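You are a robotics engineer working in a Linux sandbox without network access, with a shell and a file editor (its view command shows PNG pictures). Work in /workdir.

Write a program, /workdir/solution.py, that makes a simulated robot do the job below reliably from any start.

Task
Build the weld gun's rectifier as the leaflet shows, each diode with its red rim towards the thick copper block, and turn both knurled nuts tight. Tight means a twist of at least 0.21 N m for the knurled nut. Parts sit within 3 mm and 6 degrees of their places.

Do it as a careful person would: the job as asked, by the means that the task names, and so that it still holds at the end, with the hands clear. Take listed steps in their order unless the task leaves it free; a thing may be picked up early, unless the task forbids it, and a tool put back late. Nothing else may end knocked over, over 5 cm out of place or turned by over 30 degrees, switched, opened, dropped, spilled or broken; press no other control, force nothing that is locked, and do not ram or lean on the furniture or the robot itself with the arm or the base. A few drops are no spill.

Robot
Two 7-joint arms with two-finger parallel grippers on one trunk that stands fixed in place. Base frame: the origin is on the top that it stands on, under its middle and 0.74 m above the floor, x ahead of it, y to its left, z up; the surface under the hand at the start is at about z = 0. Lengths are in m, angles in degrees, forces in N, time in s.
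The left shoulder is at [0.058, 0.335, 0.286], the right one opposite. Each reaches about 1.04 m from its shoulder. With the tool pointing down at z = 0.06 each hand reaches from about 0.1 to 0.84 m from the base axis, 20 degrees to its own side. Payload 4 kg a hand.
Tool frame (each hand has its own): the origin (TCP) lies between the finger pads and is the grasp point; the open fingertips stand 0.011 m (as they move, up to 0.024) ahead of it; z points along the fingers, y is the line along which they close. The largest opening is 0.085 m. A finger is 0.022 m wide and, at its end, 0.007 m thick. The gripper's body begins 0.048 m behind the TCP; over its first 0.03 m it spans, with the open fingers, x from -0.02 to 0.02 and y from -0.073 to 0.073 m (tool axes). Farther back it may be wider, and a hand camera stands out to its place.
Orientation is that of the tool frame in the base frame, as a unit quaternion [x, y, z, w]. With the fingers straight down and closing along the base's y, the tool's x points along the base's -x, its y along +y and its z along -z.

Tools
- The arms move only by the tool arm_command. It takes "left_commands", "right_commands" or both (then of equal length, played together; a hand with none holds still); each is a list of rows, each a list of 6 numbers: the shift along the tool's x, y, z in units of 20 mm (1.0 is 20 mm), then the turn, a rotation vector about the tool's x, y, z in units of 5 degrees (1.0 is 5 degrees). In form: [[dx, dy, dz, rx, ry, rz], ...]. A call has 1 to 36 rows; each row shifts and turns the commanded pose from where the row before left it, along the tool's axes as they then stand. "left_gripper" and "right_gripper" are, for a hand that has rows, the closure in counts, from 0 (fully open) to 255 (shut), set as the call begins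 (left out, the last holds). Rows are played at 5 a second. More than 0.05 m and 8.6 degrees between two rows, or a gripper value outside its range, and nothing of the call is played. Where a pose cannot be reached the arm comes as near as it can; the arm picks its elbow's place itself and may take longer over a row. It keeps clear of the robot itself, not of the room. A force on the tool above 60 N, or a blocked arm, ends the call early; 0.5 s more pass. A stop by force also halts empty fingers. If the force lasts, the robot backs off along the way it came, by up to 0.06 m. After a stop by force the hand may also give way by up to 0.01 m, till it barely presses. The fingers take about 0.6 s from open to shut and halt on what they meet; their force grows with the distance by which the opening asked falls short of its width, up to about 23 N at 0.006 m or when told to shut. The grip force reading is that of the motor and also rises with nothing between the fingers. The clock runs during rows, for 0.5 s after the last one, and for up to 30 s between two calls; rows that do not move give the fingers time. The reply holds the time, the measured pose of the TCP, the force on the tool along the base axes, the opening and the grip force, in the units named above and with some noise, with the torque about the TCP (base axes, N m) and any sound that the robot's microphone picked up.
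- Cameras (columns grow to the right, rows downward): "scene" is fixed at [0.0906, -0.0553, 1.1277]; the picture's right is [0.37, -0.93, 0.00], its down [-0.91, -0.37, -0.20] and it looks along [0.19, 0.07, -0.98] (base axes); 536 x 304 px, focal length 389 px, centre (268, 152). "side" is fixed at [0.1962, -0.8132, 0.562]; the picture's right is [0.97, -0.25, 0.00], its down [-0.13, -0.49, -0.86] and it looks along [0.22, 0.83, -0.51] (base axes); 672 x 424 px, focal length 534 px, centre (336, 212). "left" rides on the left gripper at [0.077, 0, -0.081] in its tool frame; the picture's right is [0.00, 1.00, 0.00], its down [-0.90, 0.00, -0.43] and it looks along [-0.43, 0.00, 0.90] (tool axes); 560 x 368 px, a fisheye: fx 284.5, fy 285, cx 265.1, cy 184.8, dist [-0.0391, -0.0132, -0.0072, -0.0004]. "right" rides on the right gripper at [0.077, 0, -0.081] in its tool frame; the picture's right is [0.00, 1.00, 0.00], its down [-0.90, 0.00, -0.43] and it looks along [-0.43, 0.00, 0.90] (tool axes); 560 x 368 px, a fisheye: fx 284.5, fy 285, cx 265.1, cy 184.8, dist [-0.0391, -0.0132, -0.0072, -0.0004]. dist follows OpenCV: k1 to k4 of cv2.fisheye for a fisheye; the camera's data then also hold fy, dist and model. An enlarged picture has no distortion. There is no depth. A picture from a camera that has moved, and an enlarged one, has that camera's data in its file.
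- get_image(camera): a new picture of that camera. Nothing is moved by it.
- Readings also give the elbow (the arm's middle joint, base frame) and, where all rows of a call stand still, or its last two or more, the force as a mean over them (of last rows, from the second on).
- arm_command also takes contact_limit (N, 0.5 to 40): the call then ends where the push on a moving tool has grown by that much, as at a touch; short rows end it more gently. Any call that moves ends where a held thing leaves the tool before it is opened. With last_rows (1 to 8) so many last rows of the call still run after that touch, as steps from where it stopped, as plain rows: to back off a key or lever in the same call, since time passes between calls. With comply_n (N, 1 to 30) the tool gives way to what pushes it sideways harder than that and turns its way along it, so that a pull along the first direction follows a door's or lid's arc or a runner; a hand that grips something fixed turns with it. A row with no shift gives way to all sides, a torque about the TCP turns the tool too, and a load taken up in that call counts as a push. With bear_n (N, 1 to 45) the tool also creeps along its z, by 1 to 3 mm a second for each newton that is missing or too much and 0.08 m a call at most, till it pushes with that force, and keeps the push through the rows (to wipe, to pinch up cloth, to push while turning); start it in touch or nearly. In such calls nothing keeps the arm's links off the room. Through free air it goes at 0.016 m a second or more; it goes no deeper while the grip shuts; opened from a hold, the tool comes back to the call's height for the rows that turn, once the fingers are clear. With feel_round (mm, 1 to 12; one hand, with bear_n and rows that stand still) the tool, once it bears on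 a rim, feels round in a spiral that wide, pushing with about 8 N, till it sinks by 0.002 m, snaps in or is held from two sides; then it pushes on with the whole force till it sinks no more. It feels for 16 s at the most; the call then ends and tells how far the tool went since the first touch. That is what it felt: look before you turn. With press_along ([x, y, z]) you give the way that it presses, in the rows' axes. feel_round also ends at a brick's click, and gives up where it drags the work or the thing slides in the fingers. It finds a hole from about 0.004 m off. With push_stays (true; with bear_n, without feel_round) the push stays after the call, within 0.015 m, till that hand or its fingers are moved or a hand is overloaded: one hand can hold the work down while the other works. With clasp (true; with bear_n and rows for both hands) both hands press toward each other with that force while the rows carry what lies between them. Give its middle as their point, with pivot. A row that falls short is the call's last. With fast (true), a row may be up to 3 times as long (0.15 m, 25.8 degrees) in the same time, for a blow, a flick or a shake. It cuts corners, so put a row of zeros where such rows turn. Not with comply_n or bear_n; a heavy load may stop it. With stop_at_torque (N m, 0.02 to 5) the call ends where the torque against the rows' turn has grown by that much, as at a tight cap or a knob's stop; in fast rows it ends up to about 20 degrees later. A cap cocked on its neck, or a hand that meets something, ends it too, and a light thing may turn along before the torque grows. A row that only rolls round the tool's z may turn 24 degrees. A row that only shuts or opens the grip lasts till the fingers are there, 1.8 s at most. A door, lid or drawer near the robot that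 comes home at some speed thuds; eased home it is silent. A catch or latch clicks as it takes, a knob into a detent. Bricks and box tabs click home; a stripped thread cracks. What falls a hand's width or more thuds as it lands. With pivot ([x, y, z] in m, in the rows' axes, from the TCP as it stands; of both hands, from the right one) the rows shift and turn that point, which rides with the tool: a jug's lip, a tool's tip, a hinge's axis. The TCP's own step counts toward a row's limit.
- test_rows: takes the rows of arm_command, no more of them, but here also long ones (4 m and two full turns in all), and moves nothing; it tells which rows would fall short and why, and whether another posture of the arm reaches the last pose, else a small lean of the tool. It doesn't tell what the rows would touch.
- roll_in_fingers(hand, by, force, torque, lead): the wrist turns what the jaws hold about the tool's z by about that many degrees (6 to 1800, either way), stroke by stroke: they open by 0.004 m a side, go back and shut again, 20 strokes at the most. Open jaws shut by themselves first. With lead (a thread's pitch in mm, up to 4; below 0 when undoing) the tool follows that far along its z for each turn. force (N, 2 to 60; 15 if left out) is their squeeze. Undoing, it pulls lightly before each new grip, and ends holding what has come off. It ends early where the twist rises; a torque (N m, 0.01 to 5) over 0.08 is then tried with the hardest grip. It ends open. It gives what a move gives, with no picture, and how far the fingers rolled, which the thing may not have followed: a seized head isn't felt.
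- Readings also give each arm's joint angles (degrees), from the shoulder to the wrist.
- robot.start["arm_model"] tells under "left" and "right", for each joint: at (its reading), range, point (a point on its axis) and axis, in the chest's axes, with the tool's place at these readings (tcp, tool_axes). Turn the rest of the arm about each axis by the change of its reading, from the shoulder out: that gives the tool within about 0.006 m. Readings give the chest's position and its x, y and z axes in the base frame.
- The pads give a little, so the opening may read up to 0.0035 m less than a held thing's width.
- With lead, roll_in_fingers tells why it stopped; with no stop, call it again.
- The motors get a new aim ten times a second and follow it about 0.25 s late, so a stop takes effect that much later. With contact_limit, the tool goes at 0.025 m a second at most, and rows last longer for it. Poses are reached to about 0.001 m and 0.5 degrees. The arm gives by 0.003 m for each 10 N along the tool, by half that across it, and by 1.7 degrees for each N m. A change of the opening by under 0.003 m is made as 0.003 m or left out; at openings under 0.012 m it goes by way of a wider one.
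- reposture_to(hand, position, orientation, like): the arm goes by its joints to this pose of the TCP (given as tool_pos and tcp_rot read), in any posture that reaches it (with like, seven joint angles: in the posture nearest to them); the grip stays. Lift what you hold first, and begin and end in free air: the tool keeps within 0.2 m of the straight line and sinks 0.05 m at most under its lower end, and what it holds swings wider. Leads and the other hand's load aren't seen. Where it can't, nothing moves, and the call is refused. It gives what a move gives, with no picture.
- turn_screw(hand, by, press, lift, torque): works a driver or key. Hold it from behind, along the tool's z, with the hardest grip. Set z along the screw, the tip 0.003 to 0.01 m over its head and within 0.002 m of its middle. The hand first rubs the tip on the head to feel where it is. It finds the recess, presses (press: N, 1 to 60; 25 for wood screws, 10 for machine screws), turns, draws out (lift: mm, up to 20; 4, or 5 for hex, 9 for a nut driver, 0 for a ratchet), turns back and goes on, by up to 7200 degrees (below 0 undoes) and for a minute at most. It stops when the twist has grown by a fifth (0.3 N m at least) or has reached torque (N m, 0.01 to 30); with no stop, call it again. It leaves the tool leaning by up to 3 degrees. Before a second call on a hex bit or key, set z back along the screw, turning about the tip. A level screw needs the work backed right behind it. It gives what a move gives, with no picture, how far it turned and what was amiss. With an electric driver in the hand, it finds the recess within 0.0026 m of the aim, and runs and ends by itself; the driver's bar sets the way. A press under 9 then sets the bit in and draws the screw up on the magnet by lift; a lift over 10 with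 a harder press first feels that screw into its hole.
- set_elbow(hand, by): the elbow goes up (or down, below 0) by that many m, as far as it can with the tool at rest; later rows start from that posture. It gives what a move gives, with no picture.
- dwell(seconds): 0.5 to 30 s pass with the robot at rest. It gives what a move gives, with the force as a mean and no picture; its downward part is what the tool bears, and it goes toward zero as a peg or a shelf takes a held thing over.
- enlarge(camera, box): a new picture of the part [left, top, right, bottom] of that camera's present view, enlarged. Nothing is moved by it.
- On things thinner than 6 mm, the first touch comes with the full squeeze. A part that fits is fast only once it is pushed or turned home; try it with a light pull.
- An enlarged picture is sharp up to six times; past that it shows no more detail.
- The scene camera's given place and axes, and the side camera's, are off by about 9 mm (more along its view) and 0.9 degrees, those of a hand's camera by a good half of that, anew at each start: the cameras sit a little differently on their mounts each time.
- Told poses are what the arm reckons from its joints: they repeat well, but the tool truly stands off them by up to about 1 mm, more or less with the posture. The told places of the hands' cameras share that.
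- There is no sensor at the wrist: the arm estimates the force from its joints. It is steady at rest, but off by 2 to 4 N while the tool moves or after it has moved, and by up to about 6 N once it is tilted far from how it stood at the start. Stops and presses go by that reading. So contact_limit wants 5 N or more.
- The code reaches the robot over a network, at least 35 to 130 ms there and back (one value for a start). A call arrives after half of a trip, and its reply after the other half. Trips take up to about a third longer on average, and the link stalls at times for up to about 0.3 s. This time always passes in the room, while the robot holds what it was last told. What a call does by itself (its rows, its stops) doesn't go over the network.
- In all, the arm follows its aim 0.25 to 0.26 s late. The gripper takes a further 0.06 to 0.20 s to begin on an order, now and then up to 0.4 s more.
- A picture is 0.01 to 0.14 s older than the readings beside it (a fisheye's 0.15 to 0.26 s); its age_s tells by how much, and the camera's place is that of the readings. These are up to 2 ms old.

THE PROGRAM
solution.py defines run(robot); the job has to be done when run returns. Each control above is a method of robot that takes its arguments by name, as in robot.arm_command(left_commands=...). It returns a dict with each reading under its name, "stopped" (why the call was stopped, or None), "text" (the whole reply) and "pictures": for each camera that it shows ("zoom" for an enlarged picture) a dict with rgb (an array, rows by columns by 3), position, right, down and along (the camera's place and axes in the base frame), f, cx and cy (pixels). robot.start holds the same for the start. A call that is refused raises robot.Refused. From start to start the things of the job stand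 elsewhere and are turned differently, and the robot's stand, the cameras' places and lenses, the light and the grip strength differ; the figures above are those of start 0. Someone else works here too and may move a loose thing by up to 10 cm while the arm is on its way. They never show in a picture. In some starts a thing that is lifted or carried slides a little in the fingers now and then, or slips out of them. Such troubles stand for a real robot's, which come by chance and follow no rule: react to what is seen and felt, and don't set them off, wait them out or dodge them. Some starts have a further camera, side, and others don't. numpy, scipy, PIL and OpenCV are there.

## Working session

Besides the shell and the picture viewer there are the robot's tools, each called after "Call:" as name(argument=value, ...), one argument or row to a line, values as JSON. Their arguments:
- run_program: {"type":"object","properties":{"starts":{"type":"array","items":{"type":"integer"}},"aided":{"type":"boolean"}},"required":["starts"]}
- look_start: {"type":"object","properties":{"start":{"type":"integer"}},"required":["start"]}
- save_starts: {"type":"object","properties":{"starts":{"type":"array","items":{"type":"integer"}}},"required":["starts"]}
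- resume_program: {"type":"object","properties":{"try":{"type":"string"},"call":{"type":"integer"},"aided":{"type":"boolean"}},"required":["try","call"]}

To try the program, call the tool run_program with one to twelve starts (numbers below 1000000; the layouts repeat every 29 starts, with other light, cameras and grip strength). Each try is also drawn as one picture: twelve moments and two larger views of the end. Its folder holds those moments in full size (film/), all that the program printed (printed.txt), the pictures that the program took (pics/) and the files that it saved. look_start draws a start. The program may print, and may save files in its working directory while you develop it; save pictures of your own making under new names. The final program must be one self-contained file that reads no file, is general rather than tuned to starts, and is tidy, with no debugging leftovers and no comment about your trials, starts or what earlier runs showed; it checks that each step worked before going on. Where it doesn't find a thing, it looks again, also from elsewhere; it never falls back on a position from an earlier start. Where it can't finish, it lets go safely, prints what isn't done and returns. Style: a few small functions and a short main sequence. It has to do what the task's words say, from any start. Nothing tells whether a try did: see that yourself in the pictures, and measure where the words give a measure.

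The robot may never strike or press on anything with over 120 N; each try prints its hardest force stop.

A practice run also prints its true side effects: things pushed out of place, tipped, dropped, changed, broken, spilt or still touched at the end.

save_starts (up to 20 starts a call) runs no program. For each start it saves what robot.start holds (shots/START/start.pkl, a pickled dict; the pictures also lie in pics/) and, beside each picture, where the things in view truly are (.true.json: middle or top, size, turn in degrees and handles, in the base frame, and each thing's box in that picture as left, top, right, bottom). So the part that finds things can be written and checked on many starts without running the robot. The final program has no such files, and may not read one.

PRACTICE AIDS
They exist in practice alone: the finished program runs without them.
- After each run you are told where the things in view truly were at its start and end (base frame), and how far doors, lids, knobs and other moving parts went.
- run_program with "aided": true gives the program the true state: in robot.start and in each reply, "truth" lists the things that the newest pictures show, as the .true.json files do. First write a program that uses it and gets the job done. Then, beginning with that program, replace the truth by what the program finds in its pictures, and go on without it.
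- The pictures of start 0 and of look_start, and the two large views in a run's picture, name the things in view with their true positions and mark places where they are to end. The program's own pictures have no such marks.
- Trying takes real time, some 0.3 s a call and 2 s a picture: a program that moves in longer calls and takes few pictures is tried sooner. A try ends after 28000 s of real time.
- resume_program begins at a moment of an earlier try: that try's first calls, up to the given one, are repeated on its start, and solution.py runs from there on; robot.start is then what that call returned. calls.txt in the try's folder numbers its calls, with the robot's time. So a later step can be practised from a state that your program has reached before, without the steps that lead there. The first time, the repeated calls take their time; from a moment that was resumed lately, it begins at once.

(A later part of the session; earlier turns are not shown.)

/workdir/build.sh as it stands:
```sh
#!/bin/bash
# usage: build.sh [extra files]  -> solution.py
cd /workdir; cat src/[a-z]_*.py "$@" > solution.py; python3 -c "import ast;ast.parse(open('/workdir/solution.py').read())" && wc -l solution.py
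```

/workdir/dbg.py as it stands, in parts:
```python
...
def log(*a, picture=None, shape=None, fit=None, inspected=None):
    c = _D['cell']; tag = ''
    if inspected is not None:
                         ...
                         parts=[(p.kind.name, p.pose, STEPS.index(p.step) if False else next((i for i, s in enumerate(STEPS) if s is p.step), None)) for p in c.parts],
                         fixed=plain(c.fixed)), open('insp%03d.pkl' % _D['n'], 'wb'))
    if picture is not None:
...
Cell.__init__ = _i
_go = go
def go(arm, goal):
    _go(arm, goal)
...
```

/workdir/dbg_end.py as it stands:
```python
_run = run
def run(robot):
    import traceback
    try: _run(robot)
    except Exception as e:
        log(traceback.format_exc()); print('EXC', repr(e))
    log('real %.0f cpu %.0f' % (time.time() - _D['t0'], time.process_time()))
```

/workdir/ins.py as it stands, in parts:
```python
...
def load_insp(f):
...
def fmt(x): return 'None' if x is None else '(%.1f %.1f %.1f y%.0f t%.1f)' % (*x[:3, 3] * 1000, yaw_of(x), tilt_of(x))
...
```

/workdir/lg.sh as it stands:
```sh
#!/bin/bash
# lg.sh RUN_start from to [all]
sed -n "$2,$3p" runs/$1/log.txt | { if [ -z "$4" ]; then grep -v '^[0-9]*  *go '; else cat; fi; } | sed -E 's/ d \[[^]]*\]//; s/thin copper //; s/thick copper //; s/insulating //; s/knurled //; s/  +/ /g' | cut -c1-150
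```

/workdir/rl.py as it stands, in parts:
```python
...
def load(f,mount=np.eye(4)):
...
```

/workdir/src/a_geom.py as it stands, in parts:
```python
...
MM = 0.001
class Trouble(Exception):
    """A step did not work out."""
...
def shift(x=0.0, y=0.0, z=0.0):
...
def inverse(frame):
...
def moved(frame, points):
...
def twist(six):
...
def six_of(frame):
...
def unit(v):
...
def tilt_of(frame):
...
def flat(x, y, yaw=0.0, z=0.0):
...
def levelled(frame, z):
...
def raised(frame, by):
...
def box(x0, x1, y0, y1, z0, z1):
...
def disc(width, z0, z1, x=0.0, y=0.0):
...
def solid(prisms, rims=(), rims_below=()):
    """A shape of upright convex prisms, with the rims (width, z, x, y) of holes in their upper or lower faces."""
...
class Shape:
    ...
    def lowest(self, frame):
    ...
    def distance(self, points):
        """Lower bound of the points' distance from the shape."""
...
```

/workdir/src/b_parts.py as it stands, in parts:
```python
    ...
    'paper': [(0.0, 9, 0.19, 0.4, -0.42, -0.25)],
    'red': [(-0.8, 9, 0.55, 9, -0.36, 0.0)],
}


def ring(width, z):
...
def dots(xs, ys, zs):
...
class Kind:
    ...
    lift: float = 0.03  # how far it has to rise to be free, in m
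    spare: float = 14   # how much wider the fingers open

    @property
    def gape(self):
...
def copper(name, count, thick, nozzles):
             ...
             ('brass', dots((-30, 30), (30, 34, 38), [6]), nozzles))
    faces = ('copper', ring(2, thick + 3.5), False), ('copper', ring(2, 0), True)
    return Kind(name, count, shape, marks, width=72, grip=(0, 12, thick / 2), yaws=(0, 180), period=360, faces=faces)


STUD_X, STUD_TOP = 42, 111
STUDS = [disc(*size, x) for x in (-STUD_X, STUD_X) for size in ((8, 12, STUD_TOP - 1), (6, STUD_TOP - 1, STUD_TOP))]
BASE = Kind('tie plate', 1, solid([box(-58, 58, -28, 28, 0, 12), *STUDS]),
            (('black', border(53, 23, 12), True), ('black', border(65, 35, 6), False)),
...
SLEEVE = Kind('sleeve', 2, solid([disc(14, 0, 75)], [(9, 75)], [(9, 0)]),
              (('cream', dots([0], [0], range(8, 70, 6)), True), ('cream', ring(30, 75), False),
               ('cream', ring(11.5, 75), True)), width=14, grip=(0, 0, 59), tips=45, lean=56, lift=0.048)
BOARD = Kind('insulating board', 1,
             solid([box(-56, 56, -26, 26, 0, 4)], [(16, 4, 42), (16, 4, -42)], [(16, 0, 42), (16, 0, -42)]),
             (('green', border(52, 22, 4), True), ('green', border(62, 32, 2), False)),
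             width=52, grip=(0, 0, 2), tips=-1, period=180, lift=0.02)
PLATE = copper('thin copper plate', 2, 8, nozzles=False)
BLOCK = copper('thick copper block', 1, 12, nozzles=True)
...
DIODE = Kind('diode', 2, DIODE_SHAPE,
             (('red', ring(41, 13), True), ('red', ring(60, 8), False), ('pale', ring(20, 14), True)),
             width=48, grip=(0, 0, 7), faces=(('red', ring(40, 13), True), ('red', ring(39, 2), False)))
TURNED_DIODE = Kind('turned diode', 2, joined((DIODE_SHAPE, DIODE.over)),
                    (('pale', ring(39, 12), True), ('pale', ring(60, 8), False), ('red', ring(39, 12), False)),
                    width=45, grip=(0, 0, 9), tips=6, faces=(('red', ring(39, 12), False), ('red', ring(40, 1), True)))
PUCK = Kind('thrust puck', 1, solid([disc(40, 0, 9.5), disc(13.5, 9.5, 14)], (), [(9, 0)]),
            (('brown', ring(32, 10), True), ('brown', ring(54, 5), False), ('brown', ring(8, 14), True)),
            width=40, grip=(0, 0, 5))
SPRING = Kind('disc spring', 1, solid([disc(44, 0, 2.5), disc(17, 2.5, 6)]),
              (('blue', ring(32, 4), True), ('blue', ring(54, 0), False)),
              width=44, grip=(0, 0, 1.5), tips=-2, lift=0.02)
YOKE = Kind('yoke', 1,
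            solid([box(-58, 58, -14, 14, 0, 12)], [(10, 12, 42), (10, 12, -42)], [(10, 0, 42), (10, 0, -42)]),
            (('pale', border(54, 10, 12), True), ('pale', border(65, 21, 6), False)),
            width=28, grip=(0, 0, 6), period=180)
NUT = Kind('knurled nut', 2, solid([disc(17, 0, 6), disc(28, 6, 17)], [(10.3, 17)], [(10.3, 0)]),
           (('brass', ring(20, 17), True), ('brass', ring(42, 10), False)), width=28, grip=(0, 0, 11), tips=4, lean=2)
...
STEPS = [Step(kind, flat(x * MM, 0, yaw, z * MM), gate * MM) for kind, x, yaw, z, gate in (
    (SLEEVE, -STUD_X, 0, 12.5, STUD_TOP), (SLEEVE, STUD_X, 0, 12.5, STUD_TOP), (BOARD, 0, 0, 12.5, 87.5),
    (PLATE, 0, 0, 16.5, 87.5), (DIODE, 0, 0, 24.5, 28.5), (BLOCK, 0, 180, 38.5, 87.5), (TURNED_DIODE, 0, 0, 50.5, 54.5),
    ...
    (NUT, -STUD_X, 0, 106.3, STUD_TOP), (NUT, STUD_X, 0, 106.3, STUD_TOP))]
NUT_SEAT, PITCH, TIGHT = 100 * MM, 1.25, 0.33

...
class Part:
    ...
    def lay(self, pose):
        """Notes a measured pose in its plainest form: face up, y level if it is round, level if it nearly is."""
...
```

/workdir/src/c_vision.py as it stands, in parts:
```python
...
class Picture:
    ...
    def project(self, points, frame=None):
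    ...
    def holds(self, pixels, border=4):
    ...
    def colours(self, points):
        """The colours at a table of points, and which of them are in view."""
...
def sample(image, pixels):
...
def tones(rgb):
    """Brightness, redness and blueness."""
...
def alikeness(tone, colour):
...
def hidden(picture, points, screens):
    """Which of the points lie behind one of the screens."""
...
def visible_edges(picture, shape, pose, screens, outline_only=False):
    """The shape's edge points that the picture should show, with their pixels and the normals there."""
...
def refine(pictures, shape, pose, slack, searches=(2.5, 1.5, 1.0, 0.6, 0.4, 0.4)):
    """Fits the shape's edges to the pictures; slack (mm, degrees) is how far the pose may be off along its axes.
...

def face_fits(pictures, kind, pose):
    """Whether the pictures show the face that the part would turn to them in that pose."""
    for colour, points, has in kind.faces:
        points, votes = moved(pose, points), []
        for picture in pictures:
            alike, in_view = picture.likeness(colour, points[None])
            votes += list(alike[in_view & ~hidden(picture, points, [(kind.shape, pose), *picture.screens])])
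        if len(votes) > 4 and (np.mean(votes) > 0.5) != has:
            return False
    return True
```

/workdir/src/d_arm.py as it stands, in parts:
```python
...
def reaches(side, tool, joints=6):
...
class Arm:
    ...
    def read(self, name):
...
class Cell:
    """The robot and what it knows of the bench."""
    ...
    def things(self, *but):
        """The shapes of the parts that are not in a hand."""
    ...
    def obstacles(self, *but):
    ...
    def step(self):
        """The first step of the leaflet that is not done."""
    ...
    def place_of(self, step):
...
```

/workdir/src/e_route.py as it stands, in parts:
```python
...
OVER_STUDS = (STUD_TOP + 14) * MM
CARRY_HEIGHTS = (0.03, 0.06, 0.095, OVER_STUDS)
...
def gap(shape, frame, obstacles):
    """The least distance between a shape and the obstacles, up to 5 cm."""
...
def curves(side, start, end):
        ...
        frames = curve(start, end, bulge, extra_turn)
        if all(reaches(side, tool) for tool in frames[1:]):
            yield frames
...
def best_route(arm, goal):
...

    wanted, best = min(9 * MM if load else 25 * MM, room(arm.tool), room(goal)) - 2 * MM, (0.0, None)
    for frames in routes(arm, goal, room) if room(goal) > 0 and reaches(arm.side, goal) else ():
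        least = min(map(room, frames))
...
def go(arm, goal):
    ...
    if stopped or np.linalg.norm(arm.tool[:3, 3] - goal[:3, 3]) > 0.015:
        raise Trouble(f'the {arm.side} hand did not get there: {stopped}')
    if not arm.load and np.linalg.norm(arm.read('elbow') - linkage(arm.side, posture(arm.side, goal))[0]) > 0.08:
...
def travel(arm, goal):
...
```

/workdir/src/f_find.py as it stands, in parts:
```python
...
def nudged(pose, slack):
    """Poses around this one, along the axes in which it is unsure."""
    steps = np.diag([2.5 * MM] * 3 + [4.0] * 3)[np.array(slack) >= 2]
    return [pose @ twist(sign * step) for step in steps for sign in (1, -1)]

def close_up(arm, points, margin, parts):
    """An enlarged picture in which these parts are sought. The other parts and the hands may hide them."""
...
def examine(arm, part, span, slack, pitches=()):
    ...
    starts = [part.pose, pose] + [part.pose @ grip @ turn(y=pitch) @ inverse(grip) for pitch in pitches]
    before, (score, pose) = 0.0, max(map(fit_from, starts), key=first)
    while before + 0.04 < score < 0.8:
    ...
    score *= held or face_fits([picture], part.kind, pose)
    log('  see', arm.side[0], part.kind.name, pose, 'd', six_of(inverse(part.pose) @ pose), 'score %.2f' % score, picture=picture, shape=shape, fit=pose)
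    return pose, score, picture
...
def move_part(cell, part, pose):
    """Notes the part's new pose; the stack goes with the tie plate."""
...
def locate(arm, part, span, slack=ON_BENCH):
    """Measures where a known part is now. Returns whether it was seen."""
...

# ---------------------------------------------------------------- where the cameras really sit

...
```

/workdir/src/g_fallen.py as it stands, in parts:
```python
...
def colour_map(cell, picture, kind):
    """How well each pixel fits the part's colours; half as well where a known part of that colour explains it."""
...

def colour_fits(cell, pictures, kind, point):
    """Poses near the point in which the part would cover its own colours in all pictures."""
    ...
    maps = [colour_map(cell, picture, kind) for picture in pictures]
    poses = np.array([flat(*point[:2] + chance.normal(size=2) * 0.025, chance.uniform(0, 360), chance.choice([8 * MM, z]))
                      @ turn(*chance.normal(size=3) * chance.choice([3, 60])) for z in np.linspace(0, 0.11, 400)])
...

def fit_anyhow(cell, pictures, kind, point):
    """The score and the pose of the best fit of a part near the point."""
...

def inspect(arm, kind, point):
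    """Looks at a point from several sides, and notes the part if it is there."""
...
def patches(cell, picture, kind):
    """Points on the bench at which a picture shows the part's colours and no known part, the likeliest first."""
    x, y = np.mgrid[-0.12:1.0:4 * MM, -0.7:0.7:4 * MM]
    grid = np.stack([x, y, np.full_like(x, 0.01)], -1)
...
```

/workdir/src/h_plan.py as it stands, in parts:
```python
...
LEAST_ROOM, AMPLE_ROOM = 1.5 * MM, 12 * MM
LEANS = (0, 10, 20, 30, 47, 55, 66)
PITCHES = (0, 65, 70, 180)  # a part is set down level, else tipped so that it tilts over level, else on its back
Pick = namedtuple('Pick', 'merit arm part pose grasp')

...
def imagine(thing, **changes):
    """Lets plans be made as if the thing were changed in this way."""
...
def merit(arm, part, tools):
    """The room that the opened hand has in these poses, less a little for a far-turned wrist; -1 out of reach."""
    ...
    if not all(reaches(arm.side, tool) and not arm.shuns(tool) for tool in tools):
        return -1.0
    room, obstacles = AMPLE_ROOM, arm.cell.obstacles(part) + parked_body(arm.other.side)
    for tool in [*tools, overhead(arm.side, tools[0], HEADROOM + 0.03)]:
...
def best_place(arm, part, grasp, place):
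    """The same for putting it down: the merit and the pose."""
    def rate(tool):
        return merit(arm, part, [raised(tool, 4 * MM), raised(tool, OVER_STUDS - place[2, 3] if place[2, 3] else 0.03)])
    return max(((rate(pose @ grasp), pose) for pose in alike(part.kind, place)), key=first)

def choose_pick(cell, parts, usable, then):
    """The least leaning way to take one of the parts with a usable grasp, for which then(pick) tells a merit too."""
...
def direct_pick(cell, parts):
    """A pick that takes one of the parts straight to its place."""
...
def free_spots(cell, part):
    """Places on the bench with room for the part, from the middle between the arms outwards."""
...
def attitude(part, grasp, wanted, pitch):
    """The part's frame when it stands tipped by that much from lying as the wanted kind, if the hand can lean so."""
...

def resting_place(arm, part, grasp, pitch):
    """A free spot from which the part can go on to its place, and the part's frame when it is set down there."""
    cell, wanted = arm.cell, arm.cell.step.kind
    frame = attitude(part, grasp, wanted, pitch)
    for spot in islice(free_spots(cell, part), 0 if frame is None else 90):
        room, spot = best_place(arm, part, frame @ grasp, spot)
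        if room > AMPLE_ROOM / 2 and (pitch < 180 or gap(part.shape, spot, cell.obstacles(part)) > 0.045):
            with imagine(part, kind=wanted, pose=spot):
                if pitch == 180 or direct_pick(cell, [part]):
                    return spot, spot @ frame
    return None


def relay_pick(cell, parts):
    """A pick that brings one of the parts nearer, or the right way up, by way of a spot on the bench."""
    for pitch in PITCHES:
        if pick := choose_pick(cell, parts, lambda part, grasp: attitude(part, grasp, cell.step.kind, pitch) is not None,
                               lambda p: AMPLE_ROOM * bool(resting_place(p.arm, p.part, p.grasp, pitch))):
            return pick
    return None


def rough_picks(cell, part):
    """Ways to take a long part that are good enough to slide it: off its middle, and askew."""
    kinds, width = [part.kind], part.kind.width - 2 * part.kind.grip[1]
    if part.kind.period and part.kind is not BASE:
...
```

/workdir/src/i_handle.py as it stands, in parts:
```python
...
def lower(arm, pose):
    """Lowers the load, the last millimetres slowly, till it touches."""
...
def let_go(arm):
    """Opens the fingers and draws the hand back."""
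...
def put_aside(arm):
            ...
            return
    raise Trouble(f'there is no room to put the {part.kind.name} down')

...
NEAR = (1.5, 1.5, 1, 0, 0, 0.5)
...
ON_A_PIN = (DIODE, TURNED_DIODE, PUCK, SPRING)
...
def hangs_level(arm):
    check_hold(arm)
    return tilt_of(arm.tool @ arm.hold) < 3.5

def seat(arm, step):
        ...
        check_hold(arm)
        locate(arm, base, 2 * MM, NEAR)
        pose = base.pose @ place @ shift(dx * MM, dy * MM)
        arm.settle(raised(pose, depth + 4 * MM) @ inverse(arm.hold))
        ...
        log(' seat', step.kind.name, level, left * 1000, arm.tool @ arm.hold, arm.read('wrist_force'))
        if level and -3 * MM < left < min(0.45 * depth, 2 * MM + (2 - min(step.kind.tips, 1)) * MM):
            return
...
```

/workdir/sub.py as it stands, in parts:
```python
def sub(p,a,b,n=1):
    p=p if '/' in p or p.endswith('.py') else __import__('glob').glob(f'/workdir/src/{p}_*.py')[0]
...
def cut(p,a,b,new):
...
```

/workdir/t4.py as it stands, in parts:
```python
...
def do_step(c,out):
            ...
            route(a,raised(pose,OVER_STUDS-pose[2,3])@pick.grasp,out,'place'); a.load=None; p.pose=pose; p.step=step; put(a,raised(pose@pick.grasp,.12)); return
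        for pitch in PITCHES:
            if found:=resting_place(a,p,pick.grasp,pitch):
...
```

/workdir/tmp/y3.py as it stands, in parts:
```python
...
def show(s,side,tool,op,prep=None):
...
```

View /workdir/tmp/o.png

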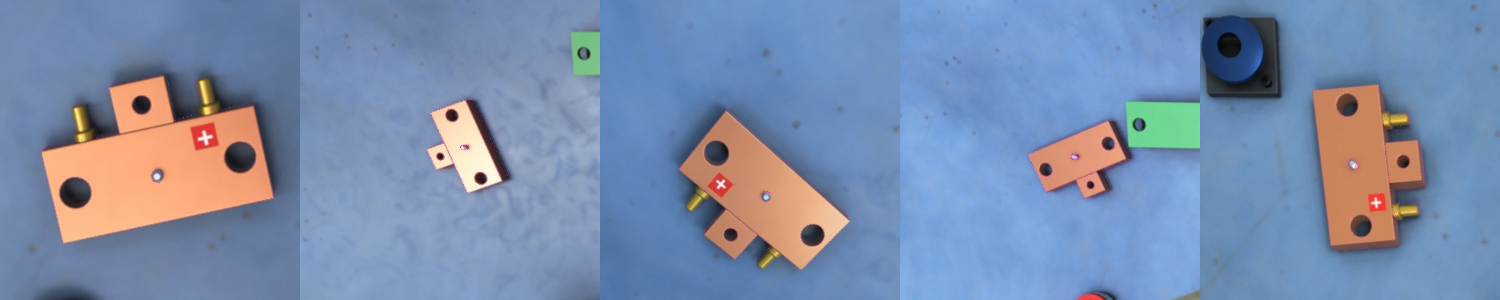

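```bash
cd /workdir && cat > tmp/z4.py <<'E'
exec(open('/workdir/ins.py').read())
for run in sorted(glob.glob('runs/01[67]*')):
    L=open(run+'/log.txt').read().split('\n'); shown=0
    for l in L:
        if 'INSPECT' in l and '#' in l:
            try: sc=float(l.split(']')[1].split()[0])
            except: continue
            f=run+'/insp%03d.pkl'%int(l.split('#')[-1])
            if sc<.43 or not glob.glob(f) or shown>9: continue
            try: c,pics,kind,pt,pose=load_insp(f)
            except Exception as e: continue
            shown+=1
            sh=kind.shape; vis=[];col=[]
            for p in pics:
                P=visible_edges(p,sh,pose,p.screens)[0]; vis.append(len(P))
            inner=(sh.points-1.5*MM*unit(sh.face_a+sh.face_b))[sh.face_a[:,2]!=-sh.face_b[:,2]]
            W=moved(pose,inner)
            for p in pics:
                ok=~hidden(p,W,p.screens)&p.holds(p.project(W)); m=colour_map(c,p,kind)
                col.append(float(sample(m,p.project(W)[None])[0][ok].mean()) if ok.sum()>5 else -1)
            print(run[5:],l.split('#')[-1],kind.name[:12],fmt(pose),'s%.2f'%sc,'vis',np.round(np.array(vis)/len(sh.points),2),'col',np.round(col,2),'low %.0f sup %.0f fix %.0f'%(sh.lowest(pose)*1e3,gap(sh,pose,c.things())*1e3,gap(sh,pose,c.fixed)*1e3))
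E
python3 tmp/z4.py 2>&1 | cut -c1-170
```

```text
017_start0 84 thin copper  (521.7 148.8 51.5 y-78 t95.2) s0.53 vis [0.43 0.23 0.56] col [0.38 0.23 0.33] low 1 sup 50 fix -1
017_start0 133 turned diode (485.3 32.2 0.5 y143 t3.8) s0.71 vis [0.37 0.32 0.38] col [0.61 0.82 0.8 ] low -1 sup 23 fix 31
017_start0 159 thin copper  (536.0 75.7 52.0 y-83 t95.7) s0.51 vis [0.42 0.3  0.57] col [0.41 0.36 0.16] low -0 sup 50 fix -1
017_start0 165 thin copper  (534.3 107.8 64.9 y-76 t94.7) s0.47 vis [0.42 0.24 0.56] col [0.29 0.42 0.31] low 16 sup 50 fix 1
017_start0 187 thin copper  (544.3 269.2 63.5 y159 t65.1) s0.49 vis [0.52 0.46 0.35] col [0.17 0.47 0.62] low 14 sup 50 fix -5
017_start0 191 thin copper  (313.1 456.1 10.5 y-160 t174.0) s0.54 vis [0.52 0.47 0.53] col [0.73 0.94 0.81] low -3 sup 50 fix 50
017_start0 200 thin copper  (533.1 110.7 54.6 y-77 t95.1) s0.48 vis [0.42 0.42 0.56] col [0.21 0.58 0.26] low 5 sup 50 fix -3
017_start0 207 thin copper  (533.9 172.7 51.3 y-81 t114.4) s0.43 vis [0.51 0.41 0.5 ] col [0.19 0.51 0.3 ] low 4 sup 50 fix 0
017_start0 209 thin copper  (531.5 101.1 54.7 y-79 t95.8) s0.53 vis [0.42 0.41 0.5 ] col [0.23 0.42 0.18] low 5 sup 50 fix 1
017_start0 228 thin copper  (313.1 456.2 10.5 y-160 t174.7) s0.51 vis [0.52 0.47 0.53] col [0.75 0.92 0.82] low -2 sup 50 fix 50
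017_start102 83 sleeve (378.9 -76.3 87.7 y-120 t179.9) s0.84 vis [0.14 0.14 0.1 ] col [0.9  0.88 0.85] low 13 sup 1 fix 50
017_start102 134 thin copper  (809.7 -125.9 128.3 y109 t47.4) s0.44 vis [0.   0.   0.13] col [-1.   -1.    0.36] low 86 sup 50 fix -50
017_start102 142 thin copper  (319.8 51.4 -0.7 y4 t0.6) s0.74 vis [0.56 0.6  0.57] col [0.73 0.73 0.76] low -1 sup 44 fix 50
017_start102 148 thin copper  (341.7 9.9 11.7 y165 t174.3) s0.80 vis [0.49 0.5  0.51] col [0.91 0.83 0.82] low -1 sup 19 fix 50
017_start103 152 insulating b (393.4 247.4 8.7 y90 t19.3) s0.86 vis [0.63 0.63 0.5 ] col [1.   0.88 1.  ] low -0 sup 14 fix 50
017_start103 156 insulating b (296.4 252.1 -0.1 y-94 t0.2) s0.92 vis [0.5  0.63 0.63] col [1. 1. 1.] low -0 sup 40 fix 50
017_start103 162 insulating b (127.3 97.5 1.2 y10 t0.4) s0.96 vis [0.56 0.63 0.63] col [1. 1. 1.] low 1 sup 9 fix 38
017_start103 185 thin copper  (56.5 149.5 18.3 y24 t0.1) s0.75 vis [0.51 0.5  0.48] col [0.74 0.75 0.69] low 18 sup -3 fix 50
017_start103 205 thick copper (526.9 27.9 82.6 y-81 t97.0) s0.47 vis [0.33 0.37 0.47] col [0.49 0.58 0.32] low 33 sup 50 fix 8
017_start103 218 thick copper (525.9 11.3 55.6 y-81 t95.9) s0.49 vis [0.34 0.2  0.43] col [0.58 0.44 0.34] low 5 sup 50 fix -3
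017_start103 315 thick copper (525.7 10.3 49.0 y-83 t95.9) s0.47 vis [0.36 0.22 0.48] col [0.6  0.62 0.36] low -2 sup 50 fix -3
017_start103 374 thick copper (516.6 82.4 55.2 y-84 t97.8) s0.45 vis [0.36 0.36 0.46] col [0.55 0.53 0.35] low 4 sup 50 fix -1
017_start103 412 thick copper (548.4 102.4 133.1 y159 t114.8) s0.44 vis [0.17 0.26 0.32] col [0.21 0.25 0.49] low 78 sup 50 fix -1
017_start103 438 thick copper (575.3 105.3 108.3 y-73 t118.5) s0.55 vis [0.   0.   0.11] col [-1.   -1.    0.26] low 51 sup 50 fix -50
017_start106 98 thin copper  (410.6 386.8 0.5 y-157 t0.5) s0.73 vis [0.57 0.49 0.52] col [0.77 0.82 0.72] low 0 sup 50 fix 50
017_start106 126 thin copper  (318.3 -11.9 18.2 y165 t1.4) s0.50 vis [0.06 0.1  0.  ] col [ 0.  0. -1.] low 17 sup -4 fix 50
017_start106 130 thin copper  (317.6 -11.7 18.5 y165 t0.7) s0.54 vis [0.06 0.18 0.  ] col [ 0.  0. -1.] low 18 sup -3 fix 50
017_start106 134 thin copper  (331.6 200.3 0.2 y-172 t0.4) s0.67 vis [0.57 0.49 0.52] col [0.77 0.79 0.8 ] low -0 sup 50 fix 50
017_start106 148 diode (308.6 365.3 0.6 y122 t1.6) s0.84 vis [0.32 0.32 0.31] col [0.68 0.97 0.99] low 0 sup 50 fix 50
017_start108 60 sleeve (117.0 48.9 12.5 y100 t0.3) s0.71 vis [0.   0.   0.02] col [-1 -1 -1] low 12 sup -5 fix 48
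017_start108 64 sleeve (202.8 194.4 8.1 y98 t90.1) s0.77 vis [0.13 0.14 0.13] col [1.   0.98 1.  ] low 1 sup 19 fix 50
017_start108 71 sleeve (419.2 75.7 7.2 y165 t90.0) s0.84 vis [0.13 0.1  0.13] col [1.   1.   0.98] low 0 sup 35 fix 50
017_start108 75 sleeve (430.9 173.9 7.1 y165 t90.6) s0.82 vis [0.13 0.15 0.13] col [0.97 1.   0.99] low -1 sup 16 fix 50
017_start108 99 insulating b (427.1 249.7 18.9 y-90 t179.8) s0.75 vis [0.5  0.6  0.63] col [1.   0.98 1.  ] low 15 sup 50 fix 33
017_start108 111 thin copper  (325.4 231.4 0.1 y-71 t0.3) s0.77 vis [0.57 0.59 0.57] col [0.77 0.76 0.81] low -0 sup 50 fix 50
017_start108 113 thin copper  (114.1 90.6 16.5 y101 t0.5) s0.46 vis [0.08 0.01 0.  ] col [ 0. -1. -1.] low 16 sup -4 fix 37
017_start108 248 diode (115.8 95.9 17.8 y-1 t1.8) s0.78 vis [0.28 0.22 0.25] col [0.69 0.77 1.  ] low 17 sup -4 fix 49
017_start109 85 thin copper  (541.2 -224.0 17.4 y119 t2.3) s0.44 vis [0.12 0.33 0.31] col [0. 0. 0.] low 15 sup -4 fix 50
017_start109 87 thin copper  (539.5 -223.9 16.5 y120 t0.3) s0.65 vis [0.04 0.   0.  ] col [ 0. -1. -1.] low 16 sup -4 fix 50
017_start109 182 diode (538.3 -218.2 18.8 y30 t11.9) s0.47 vis [0.21 0.3  0.3 ] col [0.92 0.98 0.82] low 15 sup -4 fix 50
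017_start11 96 thin copper  (352.2 56.3 16.2 y169 t0.5) s0.49 vis [0.11 0.07 0.09] col [0. 0. 0.] low 16 sup -4 fix 50
017_start11 524 diode (355.4 55.1 17.6 y-107 t5.1) s0.63 vis [0.26 0.29 0.29] col [0.72 1.   0.88] low 16 sup -4 fix 50
017_start3 81 thin copper  (218.6 387.9 15.0 y-35 t170.0) s0.45 vis [0.53 0.53 0.43] col [0.89 0.87 0.65] low -1 sup 50 fix 50
017_start3 83 thin copper  (218.5 387.8 14.8 y-35 t170.4) s0.47 vis [0.53 0.53 0.43] col [0.88 0.87 0.66] low -1 sup 50 fix 50
017_start3 86 thin copper  (218.5 388.2 15.4 y-35 t167.7) s0.44 vis [0.53 0.53 0.42] col [0.89 0.87 0.68] low -3 sup 50 fix 50
017_start3 164 thin copper  (218.9 388.0 15.5 y-35 t167.5) s0.43 vis [0.53 0.53 0.42] col [0.87 0.88 0.66] low -3 sup 50 fix 50
017_start3 180 thin copper  (218.6 388.1 0.4 y145 t0.2) s0.72 vis [0.53 0.59 0.58] col [0.79 0.74 0.82] low 0 sup 50 fix 50
```

```bash
cd /workdir && cp -r src tmp/src017 && cat > tmp/e1.py <<'E'
import sys; sys.path.insert(0,'/workdir')
from sub import *
# 1 faces
sub('b',"    'red': [(-0.8, 9, 0.55, 9, -0.36, 0.0)],\n","    'red': [(-0.8, 9, 0.55, 9, -0.36, 0.0)],\n    'plain': [(-0.06, 0.06, -0.03, 0.03, -0.03, 0.03)],  # in ratio to the mark's own mean colour\n")
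sub('b',"    faces = ('copper', ring(2, thick + 3.5), False), ('copper', ring(2, 0), True)\n",
"    faces = (('plain', np.vstack([ring(4, thick + 4), ring(16, thick)]), False),\n             ('plain', np.vstack([ring(4, 0), ring(16, 0)]), True))\n")
cut('c',"def face_fits",None,'''def face_fits(pictures, kind, pose):
    """Whether the pictures show the face that the part would turn to them in that pose."""
    for colour, points, has in kind.faces:
        points, votes = moved(pose, points), []
        for picture in pictures:
            rgb, in_view = picture.colours(points[None])
            tone = tones(rgb[in_view & ~hidden(picture, points, [(kind.shape, pose), *picture.screens])])
            if len(tone) > 0.7 * len(points):
                votes += list(alikeness(tone - (tone.mean(0) if colour == 'plain' else picture.bench), colour))
        if votes and (np.mean(votes) > 0.5) != has:
            return False
    return True
''')
cut('f',"    before, (score, pose) = 0.0, max(map(fit_from, starts)","    log('  see'",'''    score, pose = max(map(fit_from, starts), key=first)
    while score < 0.8 and (best := max(map(fit_from, nudged(pose, slack)), key=first))[0] > score + 0.06:
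        score, pose = best
    score *= held or not part.fallen or face_fits([picture], part.kind, pose)
''')
sub('f',"    return [pose @ twist(sign * step) for step in steps for sign in (1, -1)]","    return [pose @ twist(sign * step) for step in steps for sign in (1, -1)] or [pose]")
# 2 fit_anyhow
cut('g',"def colour_fits","    poses = np.array([flat(*point",'''def skin(shape):
    """Seventy points just inside the shape's outer edges."""
    inner = (shape.points - 1.5 * MM * unit(shape.face_a + shape.face_b))[shape.face_a[:, 2] != -shape.face_b[:, 2]]
    return np.random.default_rng(0).permutation(inner)[:70]


def colour_fits(pictures, maps, shape, point):
    """Poses near the point in which the shape would cover its own colours in all pictures."""
    inner, chance = skin(shape) - shape.middle, np.random.default_rng(0)
''')
cut('g',"def fit_anyhow","def inspect",'''def colour_share(picture, image, points):
    """How well the colours fit at those of the points that the picture should show."""
    pixels = picture.project(points)
    seen = picture.holds(pixels) & ~hidden(picture, points, picture.screens)
    return (sample(image, pixels[None])[0] * seen).sum() / max(seen.sum(), len(points) / 4)


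def fit_anyhow(cell, pictures, kind, point):
    """The score and the pose of the best fit of a part near the point."""
    def fit_from(start):
        pose, edges = refine(pictures, shape, start, (4, 4, 4, 6, 6, 6 * (kind.period > 0)), (4, 2.5, 1.5, 1, 0.6, 0.4))
        taken = any(part.shape.distance(moved(inverse(part.pose) @ pose, np.multiply(kind.grip, MM))) < -1.5 * MM
                    for part in cell.parts if part.kind is not BASE)
        possible = not taken and shape.lowest(pose) > -4 * MM and face_fits(pictures, kind, pose)
        share = np.median([colour_share(*shown, moved(pose, skin(shape))) for shown in zip(pictures, maps)])
        return edges * min(share / 0.65, 1) * possible, pose

    shape, maps = kind.shape, [colour_map(cell, picture, kind) for picture in pictures]
    return max(map(fit_from, [cell.place_of(cell.step), *colour_fits(pictures, maps, shape, point)]), key=first)


''')
sub('g',"x, y = np.mgrid[-0.12:1.0:4 * MM, -0.7:0.7:4 * MM]","x, y = np.mgrid[-0.06:0.95:4 * MM, -0.7:0.7:4 * MM]")
# 3 routes
sub('e',"        return -1.0\n    links","        return hand.lowest(tool) - 0.5 * MM\n    links")
sub('e',"        if all(reaches(side, tool) for tool in frames[1:]):","        if all(reaches(side, tool) for tool in frames[3:]):")
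sub('e',"    wanted, best = min(9 * MM if load else 25 * MM, room(arm.tool), room(goal)) - 2 * MM, (0.0, None)\n",
"    wanted = min(9 * MM if load else 25 * MM, room(arm.tool), room(goal)) - 2 * MM\n    best = min(0.0, room(arm.tool) - 5 * MM), None\n")
sub('e',"        raise Trouble(f'the {arm.side} hand did not get there: {stopped}')","        log('TEXT', arm.cell.readings['text'][:400], arm.tool, goal)\n        raise Trouble(f'the {arm.side} hand did not get there: {stopped}')")
sub('h',"        return merit(arm, part, [raised(tool, 4 * MM), raised(tool, OVER_STUDS - place[2, 3] if place[2, 3] else 0.03)])\n",
"        return merit(arm, part, [raised(tool, 4 * MM), raised(tool, lift), tool @ shift(z=-0.08)])\n    lift = OVER_STUDS - place[2, 3] if place[2, 3] else 0.03\n")
# 5 set-down
sub('h',"PITCHES = (0, 65, 70, 180)  # a part is set down level, else tipped so that it tilts over level, else on its back\n","")
sub('b',"    spare: float = 14   # how much wider the fingers open\n","    spare: float = 14   # how much wider the fingers open\n    pitches: tuple = (0, 65, 70, 180)  # it is set down level, else tipped so that it tilts over level, else on its back\n")
sub('b',"width=14, grip=(0, 0, 59), tips=45, lean=56, lift=0.048)","width=14, grip=(0, 0, 59), tips=45, lean=56, lift=0.048,\n              pitches=(0, 90))")
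cut('h',"def resting_place","def rough_picks",'''def resting_place(arm, part, grasp, pitch):
    """On a free spot from which it can go on: the part's frame as it is set down, and the part as it comes to rest."""
    cell, wanted = arm.cell, arm.cell.step.kind
    frame = attitude(part, grasp, wanted, pitch)
    for spot in islice(free_spots(cell, part), 0 if frame is None else 90):
        room, spot = best_place(arm, part, frame @ grasp, spot)
        rest = Part(wanted, spot) if pitch < 90 else Part(part.kind, spot @ frame)
        if room > AMPLE_ROOM / 2 and gap(rest.shape, rest.pose, cell.obstacles(part)) > (0.02 if pitch < 90 else 0.04):
            with imagine(part, kind=rest.kind, pose=rest.pose):
                if pitch == 180 or direct_pick(cell, [part]):
                    return spot @ frame, rest
    return None


def relay_pick(cell, parts):
    """A pick that brings one of the parts nearer, or the right way up, by way of a spot on the bench."""
    wanted = cell.step.kind
    for pitch in wanted.pitches:
        if pick := choose_pick(cell, parts, lambda part, grasp: attitude(part, grasp, wanted, pitch) is not None,
                               lambda p: AMPLE_ROOM * bool(resting_place(p.arm, p.part, p.grasp, pitch))):
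            return pick
    return None


''')
cut('i',"    for pitch in PITCHES:","    raise Trouble(f'there is no room",'''    for pitch in part.kind.pitches:
        if found := resting_place(arm, part, inverse(arm.hold), pitch):
            pose, rest = found
            log('ASIDE', pitch, rest.pose, pose @ inverse(arm.hold))
            travel(arm, raised(pose, CARRY_HEIGHTS[0]) @ inverse(arm.hold))
            lower(arm, pose)
            if not arm.gripping:
                raise Trouble(f'the {part.kind.name} is not in the fingers')
            let_go(arm)
            part.kind, part.fallen = rest.kind, True
            part.lay(rest.pose)
            return
''')
# 4 seating
sub('b','''STUD_X, STUD_TOP = 42, 111
STUDS = [disc(*size, x) for x in (-STUD_X, STUD_X) for size in ((8, 12, STUD_TOP - 1), (6, STUD_TOP - 1, STUD_TOP))]
BASE = Kind('tie plate', 1, solid([box(-58, 58, -28, 28, 0, 12), *STUDS]),''','''STUD_X, STUD_TOP, SLEEVE_TOP = 42, 111, 87.5
STUDS = [disc(*size, x) for x in (-STUD_X, STUD_X) for size in ((8, 12, STUD_TOP - 1), (6, STUD_TOP - 1, STUD_TOP))]
STUD_TIPS = solid([disc(8, 90, 109.5, x) for x in (-STUD_X, STUD_X)], [(6, 112, x) for x in (-STUD_X, STUD_X)])
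BASE = Kind('tie plate', 1, solid([box(-58, 58, -28, 28, 0, 12), *STUDS]),''')
cut('b',"    (SLEEVE, -STUD_X, 0, 12.5, STUD_TOP)","NUT_SEAT",'''    (SLEEVE, -STUD_X, 0, 12.5, STUD_TOP), (SLEEVE, STUD_X, 0, 12.5, STUD_TOP), (BOARD, 0, 0, 12.5, SLEEVE_TOP),
    (PLATE, 0, 0, 16.5, SLEEVE_TOP), (DIODE, 0, 0, 24.5, 28.5), (BLOCK, 0, 180, 38.5, SLEEVE_TOP),
    (TURNED_DIODE, 0, 0, 50.5, 54.5), (PLATE, 0, 0, 64.5, SLEEVE_TOP), (PUCK, 0, 0, 72.5, 76.5), (SPRING, 0, 0, 82, 86),
    (YOKE, 0, 0, 88, STUD_TOP), (NUT, -STUD_X, 0, 106.3, STUD_TOP), (NUT, STUD_X, 0, 106.3, STUD_TOP))]
''')
sub('f','''# ---------------------------------------------------------------- where the cameras really sit''','''def locate_studs(arm):
    """Measures the tie plate by the tips of its studs, where they stand out of the load's holes."""
    cell, base = arm.cell, arm.cell.base
    picture = close_up(arm, moved(base.pose, STUD_TIPS.corners), 12 * MM, [base])
    fits = [refine([picture], STUD_TIPS, base.pose @ shift(*offset), (1, 1, 0.7, 0, 0, 0.6), (1, 0.6, 0.4, 0.4))
            for offset in dots(range(-2, 3), range(-1, 2), [0])]
    pose, score = max(fits, key=lambda fit: fit[1])
    log('  see', arm.side[0], 'tie plate', pose, 'tips d', six_of(inverse(base.pose) @ pose), 'score %.2f' % score, picture=picture, shape=STUD_TIPS, fit=pose)
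    if score > 0.45:
        move_part(cell, base, levelled(pose, 0))


# ---------------------------------------------------------------- where the cameras really sit''')
sub('i',"    return tilt_of(arm.tool @ arm.hold) < 3.5","    return tilt_of(arm.tool @ arm.hold) < (7 if arm.load.kind in (SLEEVE, *ON_A_PIN) else 3.5)")
sub('i',"        locate(arm, base, 2 * MM, NEAR)\n        pose = base.pose","        if step.gate == SLEEVE_TOP * MM:\n            locate_studs(arm)\n        else:\n            locate(arm, base, 2 * MM, NEAR)\n        pose = base.pose")
sub('i',"-3 * MM < left < min(0.45 * depth, 2 * MM + (2 - min(step.kind.tips, 1)) * MM):","-3 * MM < left < min(0.55 * depth, 6 * MM):")
sub('dbg.py',"fixed=plain(c.fixed))","fixed=plain(c.fixed), stands=plain(c.stands))")
sub('dbg.py',"_go = go\n","""_call = Cell.call
def _c(s, control, **k):
    if s.readings['t'] > CAP: raise TimeoutError('cap')
    return _call(s, control, **k)
Cell.call = _c
CAP = 2200
_go = go
""")
E
python3 tmp/e1.py && ./build.sh dbg.py dbg_end.py && grep -n "PITCHES" src/*.py t4.py tmp/x5.py; cat t4.py
```

```text
1911 solution.py
t4.py:34:        for pitch in PITCHES:
exec(open('/workdir/off.py').read())
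import time,sys
def desc(pick):
    lean=round(lean_of(pick.grasp))
    return pick.arm.side[0]+(str(lean) if lean else '')+('!%d'%(pick.merit*1000) if pick.merit<.005 else '')
def do_slide(c,p,suits,out):
    pick,tools=plan_slide(c,p,suits); new=raised(tools[-1],-.003)@inverse(pick.pose@pick.grasp)@p.pose
    out.append('[slide %s %s g%s y%s d%.2f t%d]'%(p.kind.name.split()[-1],desc(pick),pick.part.kind.grip[0],pick.part.kind.yaws[0],apart(new,p.pose),wrap(yaw_of(new)-yaw_of(p.pose)))); p.pose=levelled(new,0)
def parked(a): put(a,linkage(a.side,PARKED)[2])
def route(a,goal,out,tag):
    t=time.time(); fr=best_route(a,goal); ST['t'].append(time.time()-t)
    if fr is None: out.append('NOWAY-'+tag); put(a,goal,a.opening); return
    if a.load:
        low=np.array([a.load.shape.lowest(f@a.hold) for f in fr])
        over=np.array([gap(a.load.shape,raised(f@a.hold,-l),a.cell.obstacles())<0 for f,l in zip(fr,low)])
        ST['rows'].append(len(fr)); ST['high'].append((low>.04).sum()); ST['over'].append((over&(low<=.04)).sum())
        if low.max()>.135 : out.append('HIGH-'+tag)
    put(a,goal,a.opening)
ST=dict(t=[],rows=[],high=[],over=[])
def do_pick(pick,out):
    a,p=pick.arm,pick.part; parked(a.other); put(a,a.tool,p.kind.gape); tool=pick.pose@pick.grasp
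    route(a,tool@shift(z=-.08),out,'pick'); put(a,raised(tool,lift_of(a.cell,p)),p.kind.width*MM); a.load=p; a.hold=inverse(pick.grasp); p.pose=a.tool@a.hold
def do_step(c,out):
    step=c.step
    for k in range(5):
        parts=[p for p in c.parts if p.counts_as(step.kind) and not p.step]; parts=[p for p in parts if p.fallen] or parts
        d=direct_pick(c,parts); pick=d or relay_pick(c,parts)
        if not pick:
            do_slide(c,parts[0],lambda:relay_pick(c,parts[:1]),out); continue
        p,a=pick.part,pick.arm; do_pick(pick,out)
        if d:
            out.append(desc(pick)); m,pose=best_place(a,p,pick.grasp,c.place_of(step))
            route(a,raised(pose,OVER_STUDS-pose[2,3])@pick.grasp,out,'place'); a.load=None; p.pose=pose; p.step=step; put(a,raised(pose@pick.grasp,.12)); return
        for pitch in PITCHES:
            if found:=resting_place(a,p,pick.grasp,pitch):
                spot,pose=found; route(a,raised(pose,.03)@pick.grasp,out,'aside'); a.load=None
                p.kind=p.kind if pitch==180 else step.kind; p.lay(pose if pitch==180 else spot); put(a,pose@pick.grasp@shift(z=-.06),p.kind.gape)
                out.append('*%s/%d(%.2f,%.2f)'%(desc(pick),pitch,*spot[:2,3])); break
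        else: raise Trouble('no spot '+p.kind.name)
    raise Trouble('no headway '+step.kind.name)
if __name__=='__main__':
  for s in map(int,sys.argv[1:]) if len(sys.argv)>1 else range(29):
    c=make_cell(s); t0=time.time(); out=[]
    for a in c.arms: parked(a)
    try:
      if not base_is_served(c): do_slide(c,c.base,lambda:base_is_served(c),out)
      while c.step: do_step(c,out)
    except Trouble as e: out.append('TROUBLE '+str(e))
    print(s,' '.join(out),'%.0fs'%(time.time()-t0),flush=True)
  print({k:(np.mean(v).round(2),np.max(v).round(2)) for k,v in ST.items()})
```

```bash
cd /workdir && ./lg.sh 017_start109 1 2000 | awk '$1>=600 && $1<=800' | grep -v INSPECT | head -60; echo; ./lg.sh 017_start103 1 2000 | awk '$1>=215 && $1<=330' | grep -E "seat|TROUBLE|PICK|grip|low" | head -30
```

```text
609 see r diode (540.9 -222.9 34.6 y-30.6 t0.3) score 0.83 #95
609 see r tie plate (537.4 -223.3 0.3 y119.6 t0.0) score 0.45 #96
614 see r diode (540.1 -223.0 22.8 y-30.6 t0.1) score 0.80 #97
616 low r (540.4 -222.8 20.5 y-30.1 t0.4) [-1.5 0.4 1.1] 
616 see r diode (540.3 -222.9 20.9 y-30.1 t0.4) score 0.83 #98
616 seat diode True -3.570 (540.3 -222.9 20.9 y-30.1 t0.4) [-1.5 0.4 1.1] 
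617 see r diode (540.3 -222.9 34.0 y-30.1 t0.3) score 0.78 #99
617 see r tie plate (537.5 -223.0 0.2 y119.5 t0.0) score 0.44 #100
622 see r diode (540.7 -223.6 22.4 y-30.6 t0.6) score 0.84 #101
623 low r (541.0 -222.8 20.4 y-30.6 t0.1) [-3.3 1. -0.5] 
623 see r diode (540.9 -223.0 20.6 y-30.6 t0.4) score 0.85 #102
623 seat diode True -3.853 (540.9 -223.0 20.6 y-30.6 t0.4) [-3.3 1. -0.5] 
625 see r diode (540.4 -222.6 34.2 y-30.6 t0.3) score 0.79 #103
625 see r tie plate (537.4 -223.0 0.2 y119.4 t0.0) score 0.49 #104
630 see r diode (541.1 -223.7 22.6 y-30.6 t0.3) score 0.82 #105
631 low r (540.7 -224.0 20.5 y-30.6 t0.2) [-2. 0.9 0.4] 
631 see r diode (540.6 -224.0 20.8 y-30.6 t0.4) score 0.85 #106
631 seat diode True -3.696 (540.6 -224.0 20.8 y-30.6 t0.4) [-2. 0.9 0.4] 
633 see r diode (541.3 -223.6 34.7 y-30.6 t0.5) score 0.81 #107
633 see r tie plate (537.5 -223.1 0.3 y119.5 t0.0) score 0.53 #108
640 see r diode (539.4 -222.7 23.2 y-30.1 t0.2) score 0.82 #109
642 low r (539.1 -222.8 20.8 y-30.6 t0.4) [-1.8 -0.1 1.3] 
642 see r diode (539.4 -222.8 21.0 y-30.6 t0.3) score 0.85 #110
642 seat diode True -3.523 (539.4 -222.8 21.0 y-30.6 t0.3) [-1.8 -0.1 1.3] 
644 see r diode (539.7 -222.4 34.2 y-30.6 t0.4) score 0.80 #111
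644 see r tie plate (537.6 -223.0 0.4 y119.4 t0.0) score 0.45 #112
648 see r diode (541.0 -222.1 22.0 y-30.6 t0.3) score 0.80 #113
650 low r (541.3 -222.3 20.5 y-30.6 t0.3) [-2.6 0.5 -1. ] 
650 see r diode (541.4 -222.1 20.8 y-30.6 t0.4) score 0.81 #114
650 seat diode True -3.654 (541.4 -222.1 20.8 y-30.6 t0.4) [-2.6 0.5 -1. ] 
651 see r diode (541.5 -222.4 35.4 y-30.6 t0.5) score 0.80 #115
651 see r tie plate (537.6 -223.2 0.1 y119.6 t0.0) score 0.47 #116
657 see r diode (539.5 -223.8 21.9 y-30.2 t0.1) score 0.84 #117
659 low r (540.6 -223.6 21.2 y-30.2 t0.3) [-1.3 1.3 -0.1] 
659 see r diode (540.6 -223.9 21.3 y-30.2 t0.2) score 0.85 #118
659 seat diode True -3.164 (540.6 -223.9 21.3 y-30.2 t0.2) [-1.3 1.3 -0.1] 
660 see r diode (540.3 -223.7 34.0 y-30.2 t0.2) score 0.82 #119
660 see r tie plate (537.5 -223.1 0.2 y119.5 t0.0) score 0.53 #120
666 see r diode (541.5 -223.0 22.5 y-30.2 t0.2) score 0.84 #121
668 low r (541.9 -222.9 20.6 y-30.7 t0.2) [-1.6 1.1 -0.2] 
668 see r diode (542.0 -223.0 20.5 y-30.7 t0.2) score 0.82 #122
668 seat diode True -4.048 (542.0 -223.0 20.5 y-30.7 t0.2) [-1.6 1.1 -0.2] 
669 see r diode (542.5 -222.6 35.1 y-30.7 t0.2) score 0.80 #123
669 see r tie plate (537.7 -223.1 0.3 y119.4 t0.0) score 0.52 #124
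674 see r diode (538.6 -223.2 22.8 y-30.7 t0.1) score 0.79 #125
676 low r (539.5 -223.4 20.1 y-30.2 t0.3) [-2.5 0.9 0.1] 
676 see r diode (539.4 -223.4 20.3 y-30.2 t0.3) score 0.84 #126
676 seat diode True -4.160 (539.4 -223.4 20.3 y-30.2 t0.3) [-2.5 0.9 0.1] 
677 see r diode (539.8 -223.0 34.7 y-30.1 t0.3) score 0.79 #127
677 see r tie plate (537.6 -223.1 0.1 y119.3 t0.0) score 0.46 #128
685 see r diode (541.3 -225.3 22.7 y-30.5 t0.1) score 0.84 #129
687 low r (540.9 -224.2 21.2 y-30.4 t0.1) [-2.1 1.2 1.2] 
687 see r diode (541.1 -224.3 20.9 y-30.4 t0.2) score 0.86 #130
687 seat diode True -3.600 (541.1 -224.3 20.9 y-30.4 t0.2) [-2.1 1.2 1.2] 
688 see r diode (540.5 -224.3 33.9 y-30.4 t0.2) score 0.80 #131
688 see r tie plate (537.4 -223.3 0.1 y119.4 t0.0) score 0.51 #132
696 see r diode (539.2 -220.4 23.2 y-30.6 t0.1) score 0.79 #133
698 low r (540.7 -222.5 19.8 y-30.6 t0.1) [-1.7 3. -0.3] 
698 see r diode (540.6 -222.5 20.2 y-30.6 t0.1) score 0.82 #134
698 seat diode True -4.350 (540.6 -222.5 20.2 y-30.6 t0.1) [-1.7 3. -0.3] 

231 low r (16.3 139.4 15.5 y95.3 t0.2) [-0.2 0.9 1.3] 
231 seat sleeve True 3.268 (16.8 136.6 15.8 y95.3 t3.0) [-0.2 0.9 1.3] 
243 seat sleeve True 101.768 (16.3 134.5 114.3 y96.2 t0.4) [-0.4 0.2 1.3] 
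251 seat sleeve True 101.841 (15.4 136.7 114.3 y96.2 t0.1) [-0.3 0.8 -0.3] 
256 seat sleeve True 101.734 (17.9 136.8 114.2 y96.2 t0.3) [-0.7 0.8 0.5] 
264 seat sleeve True 101.750 (15.7 137.6 114.3 y96.2 t0.3) [-0.6 1.1 -0.4] 
269 seat sleeve False 101.310 (17.8 130.3 113.8 y96.2 t4.9) [-0.7 0.9 -0.1] 
278 seat sleeve True 99.284 (16.9 137.0 111.8 y96.3 t0.4) [-0.6 0.3 0. ] 
294 low r (15.5 134.6 15.1 y96.2 t0.2) [-1.4 1.1 0.9] 
294 seat sleeve True 3.169 (15.9 134.8 15.7 y96.2 t3.3) [-1.4 1.1 0.9] 
298 TROUBLE the sleeve does not go down to its place 
312 low r (399.8 -0.1 2.9 y44.6 t0.1) [-0.1 1.2 0. ] 
328 PICK sleeve right (400.0 0.0 68.7 y45.0 t0.0) lean 0 0.012 
```

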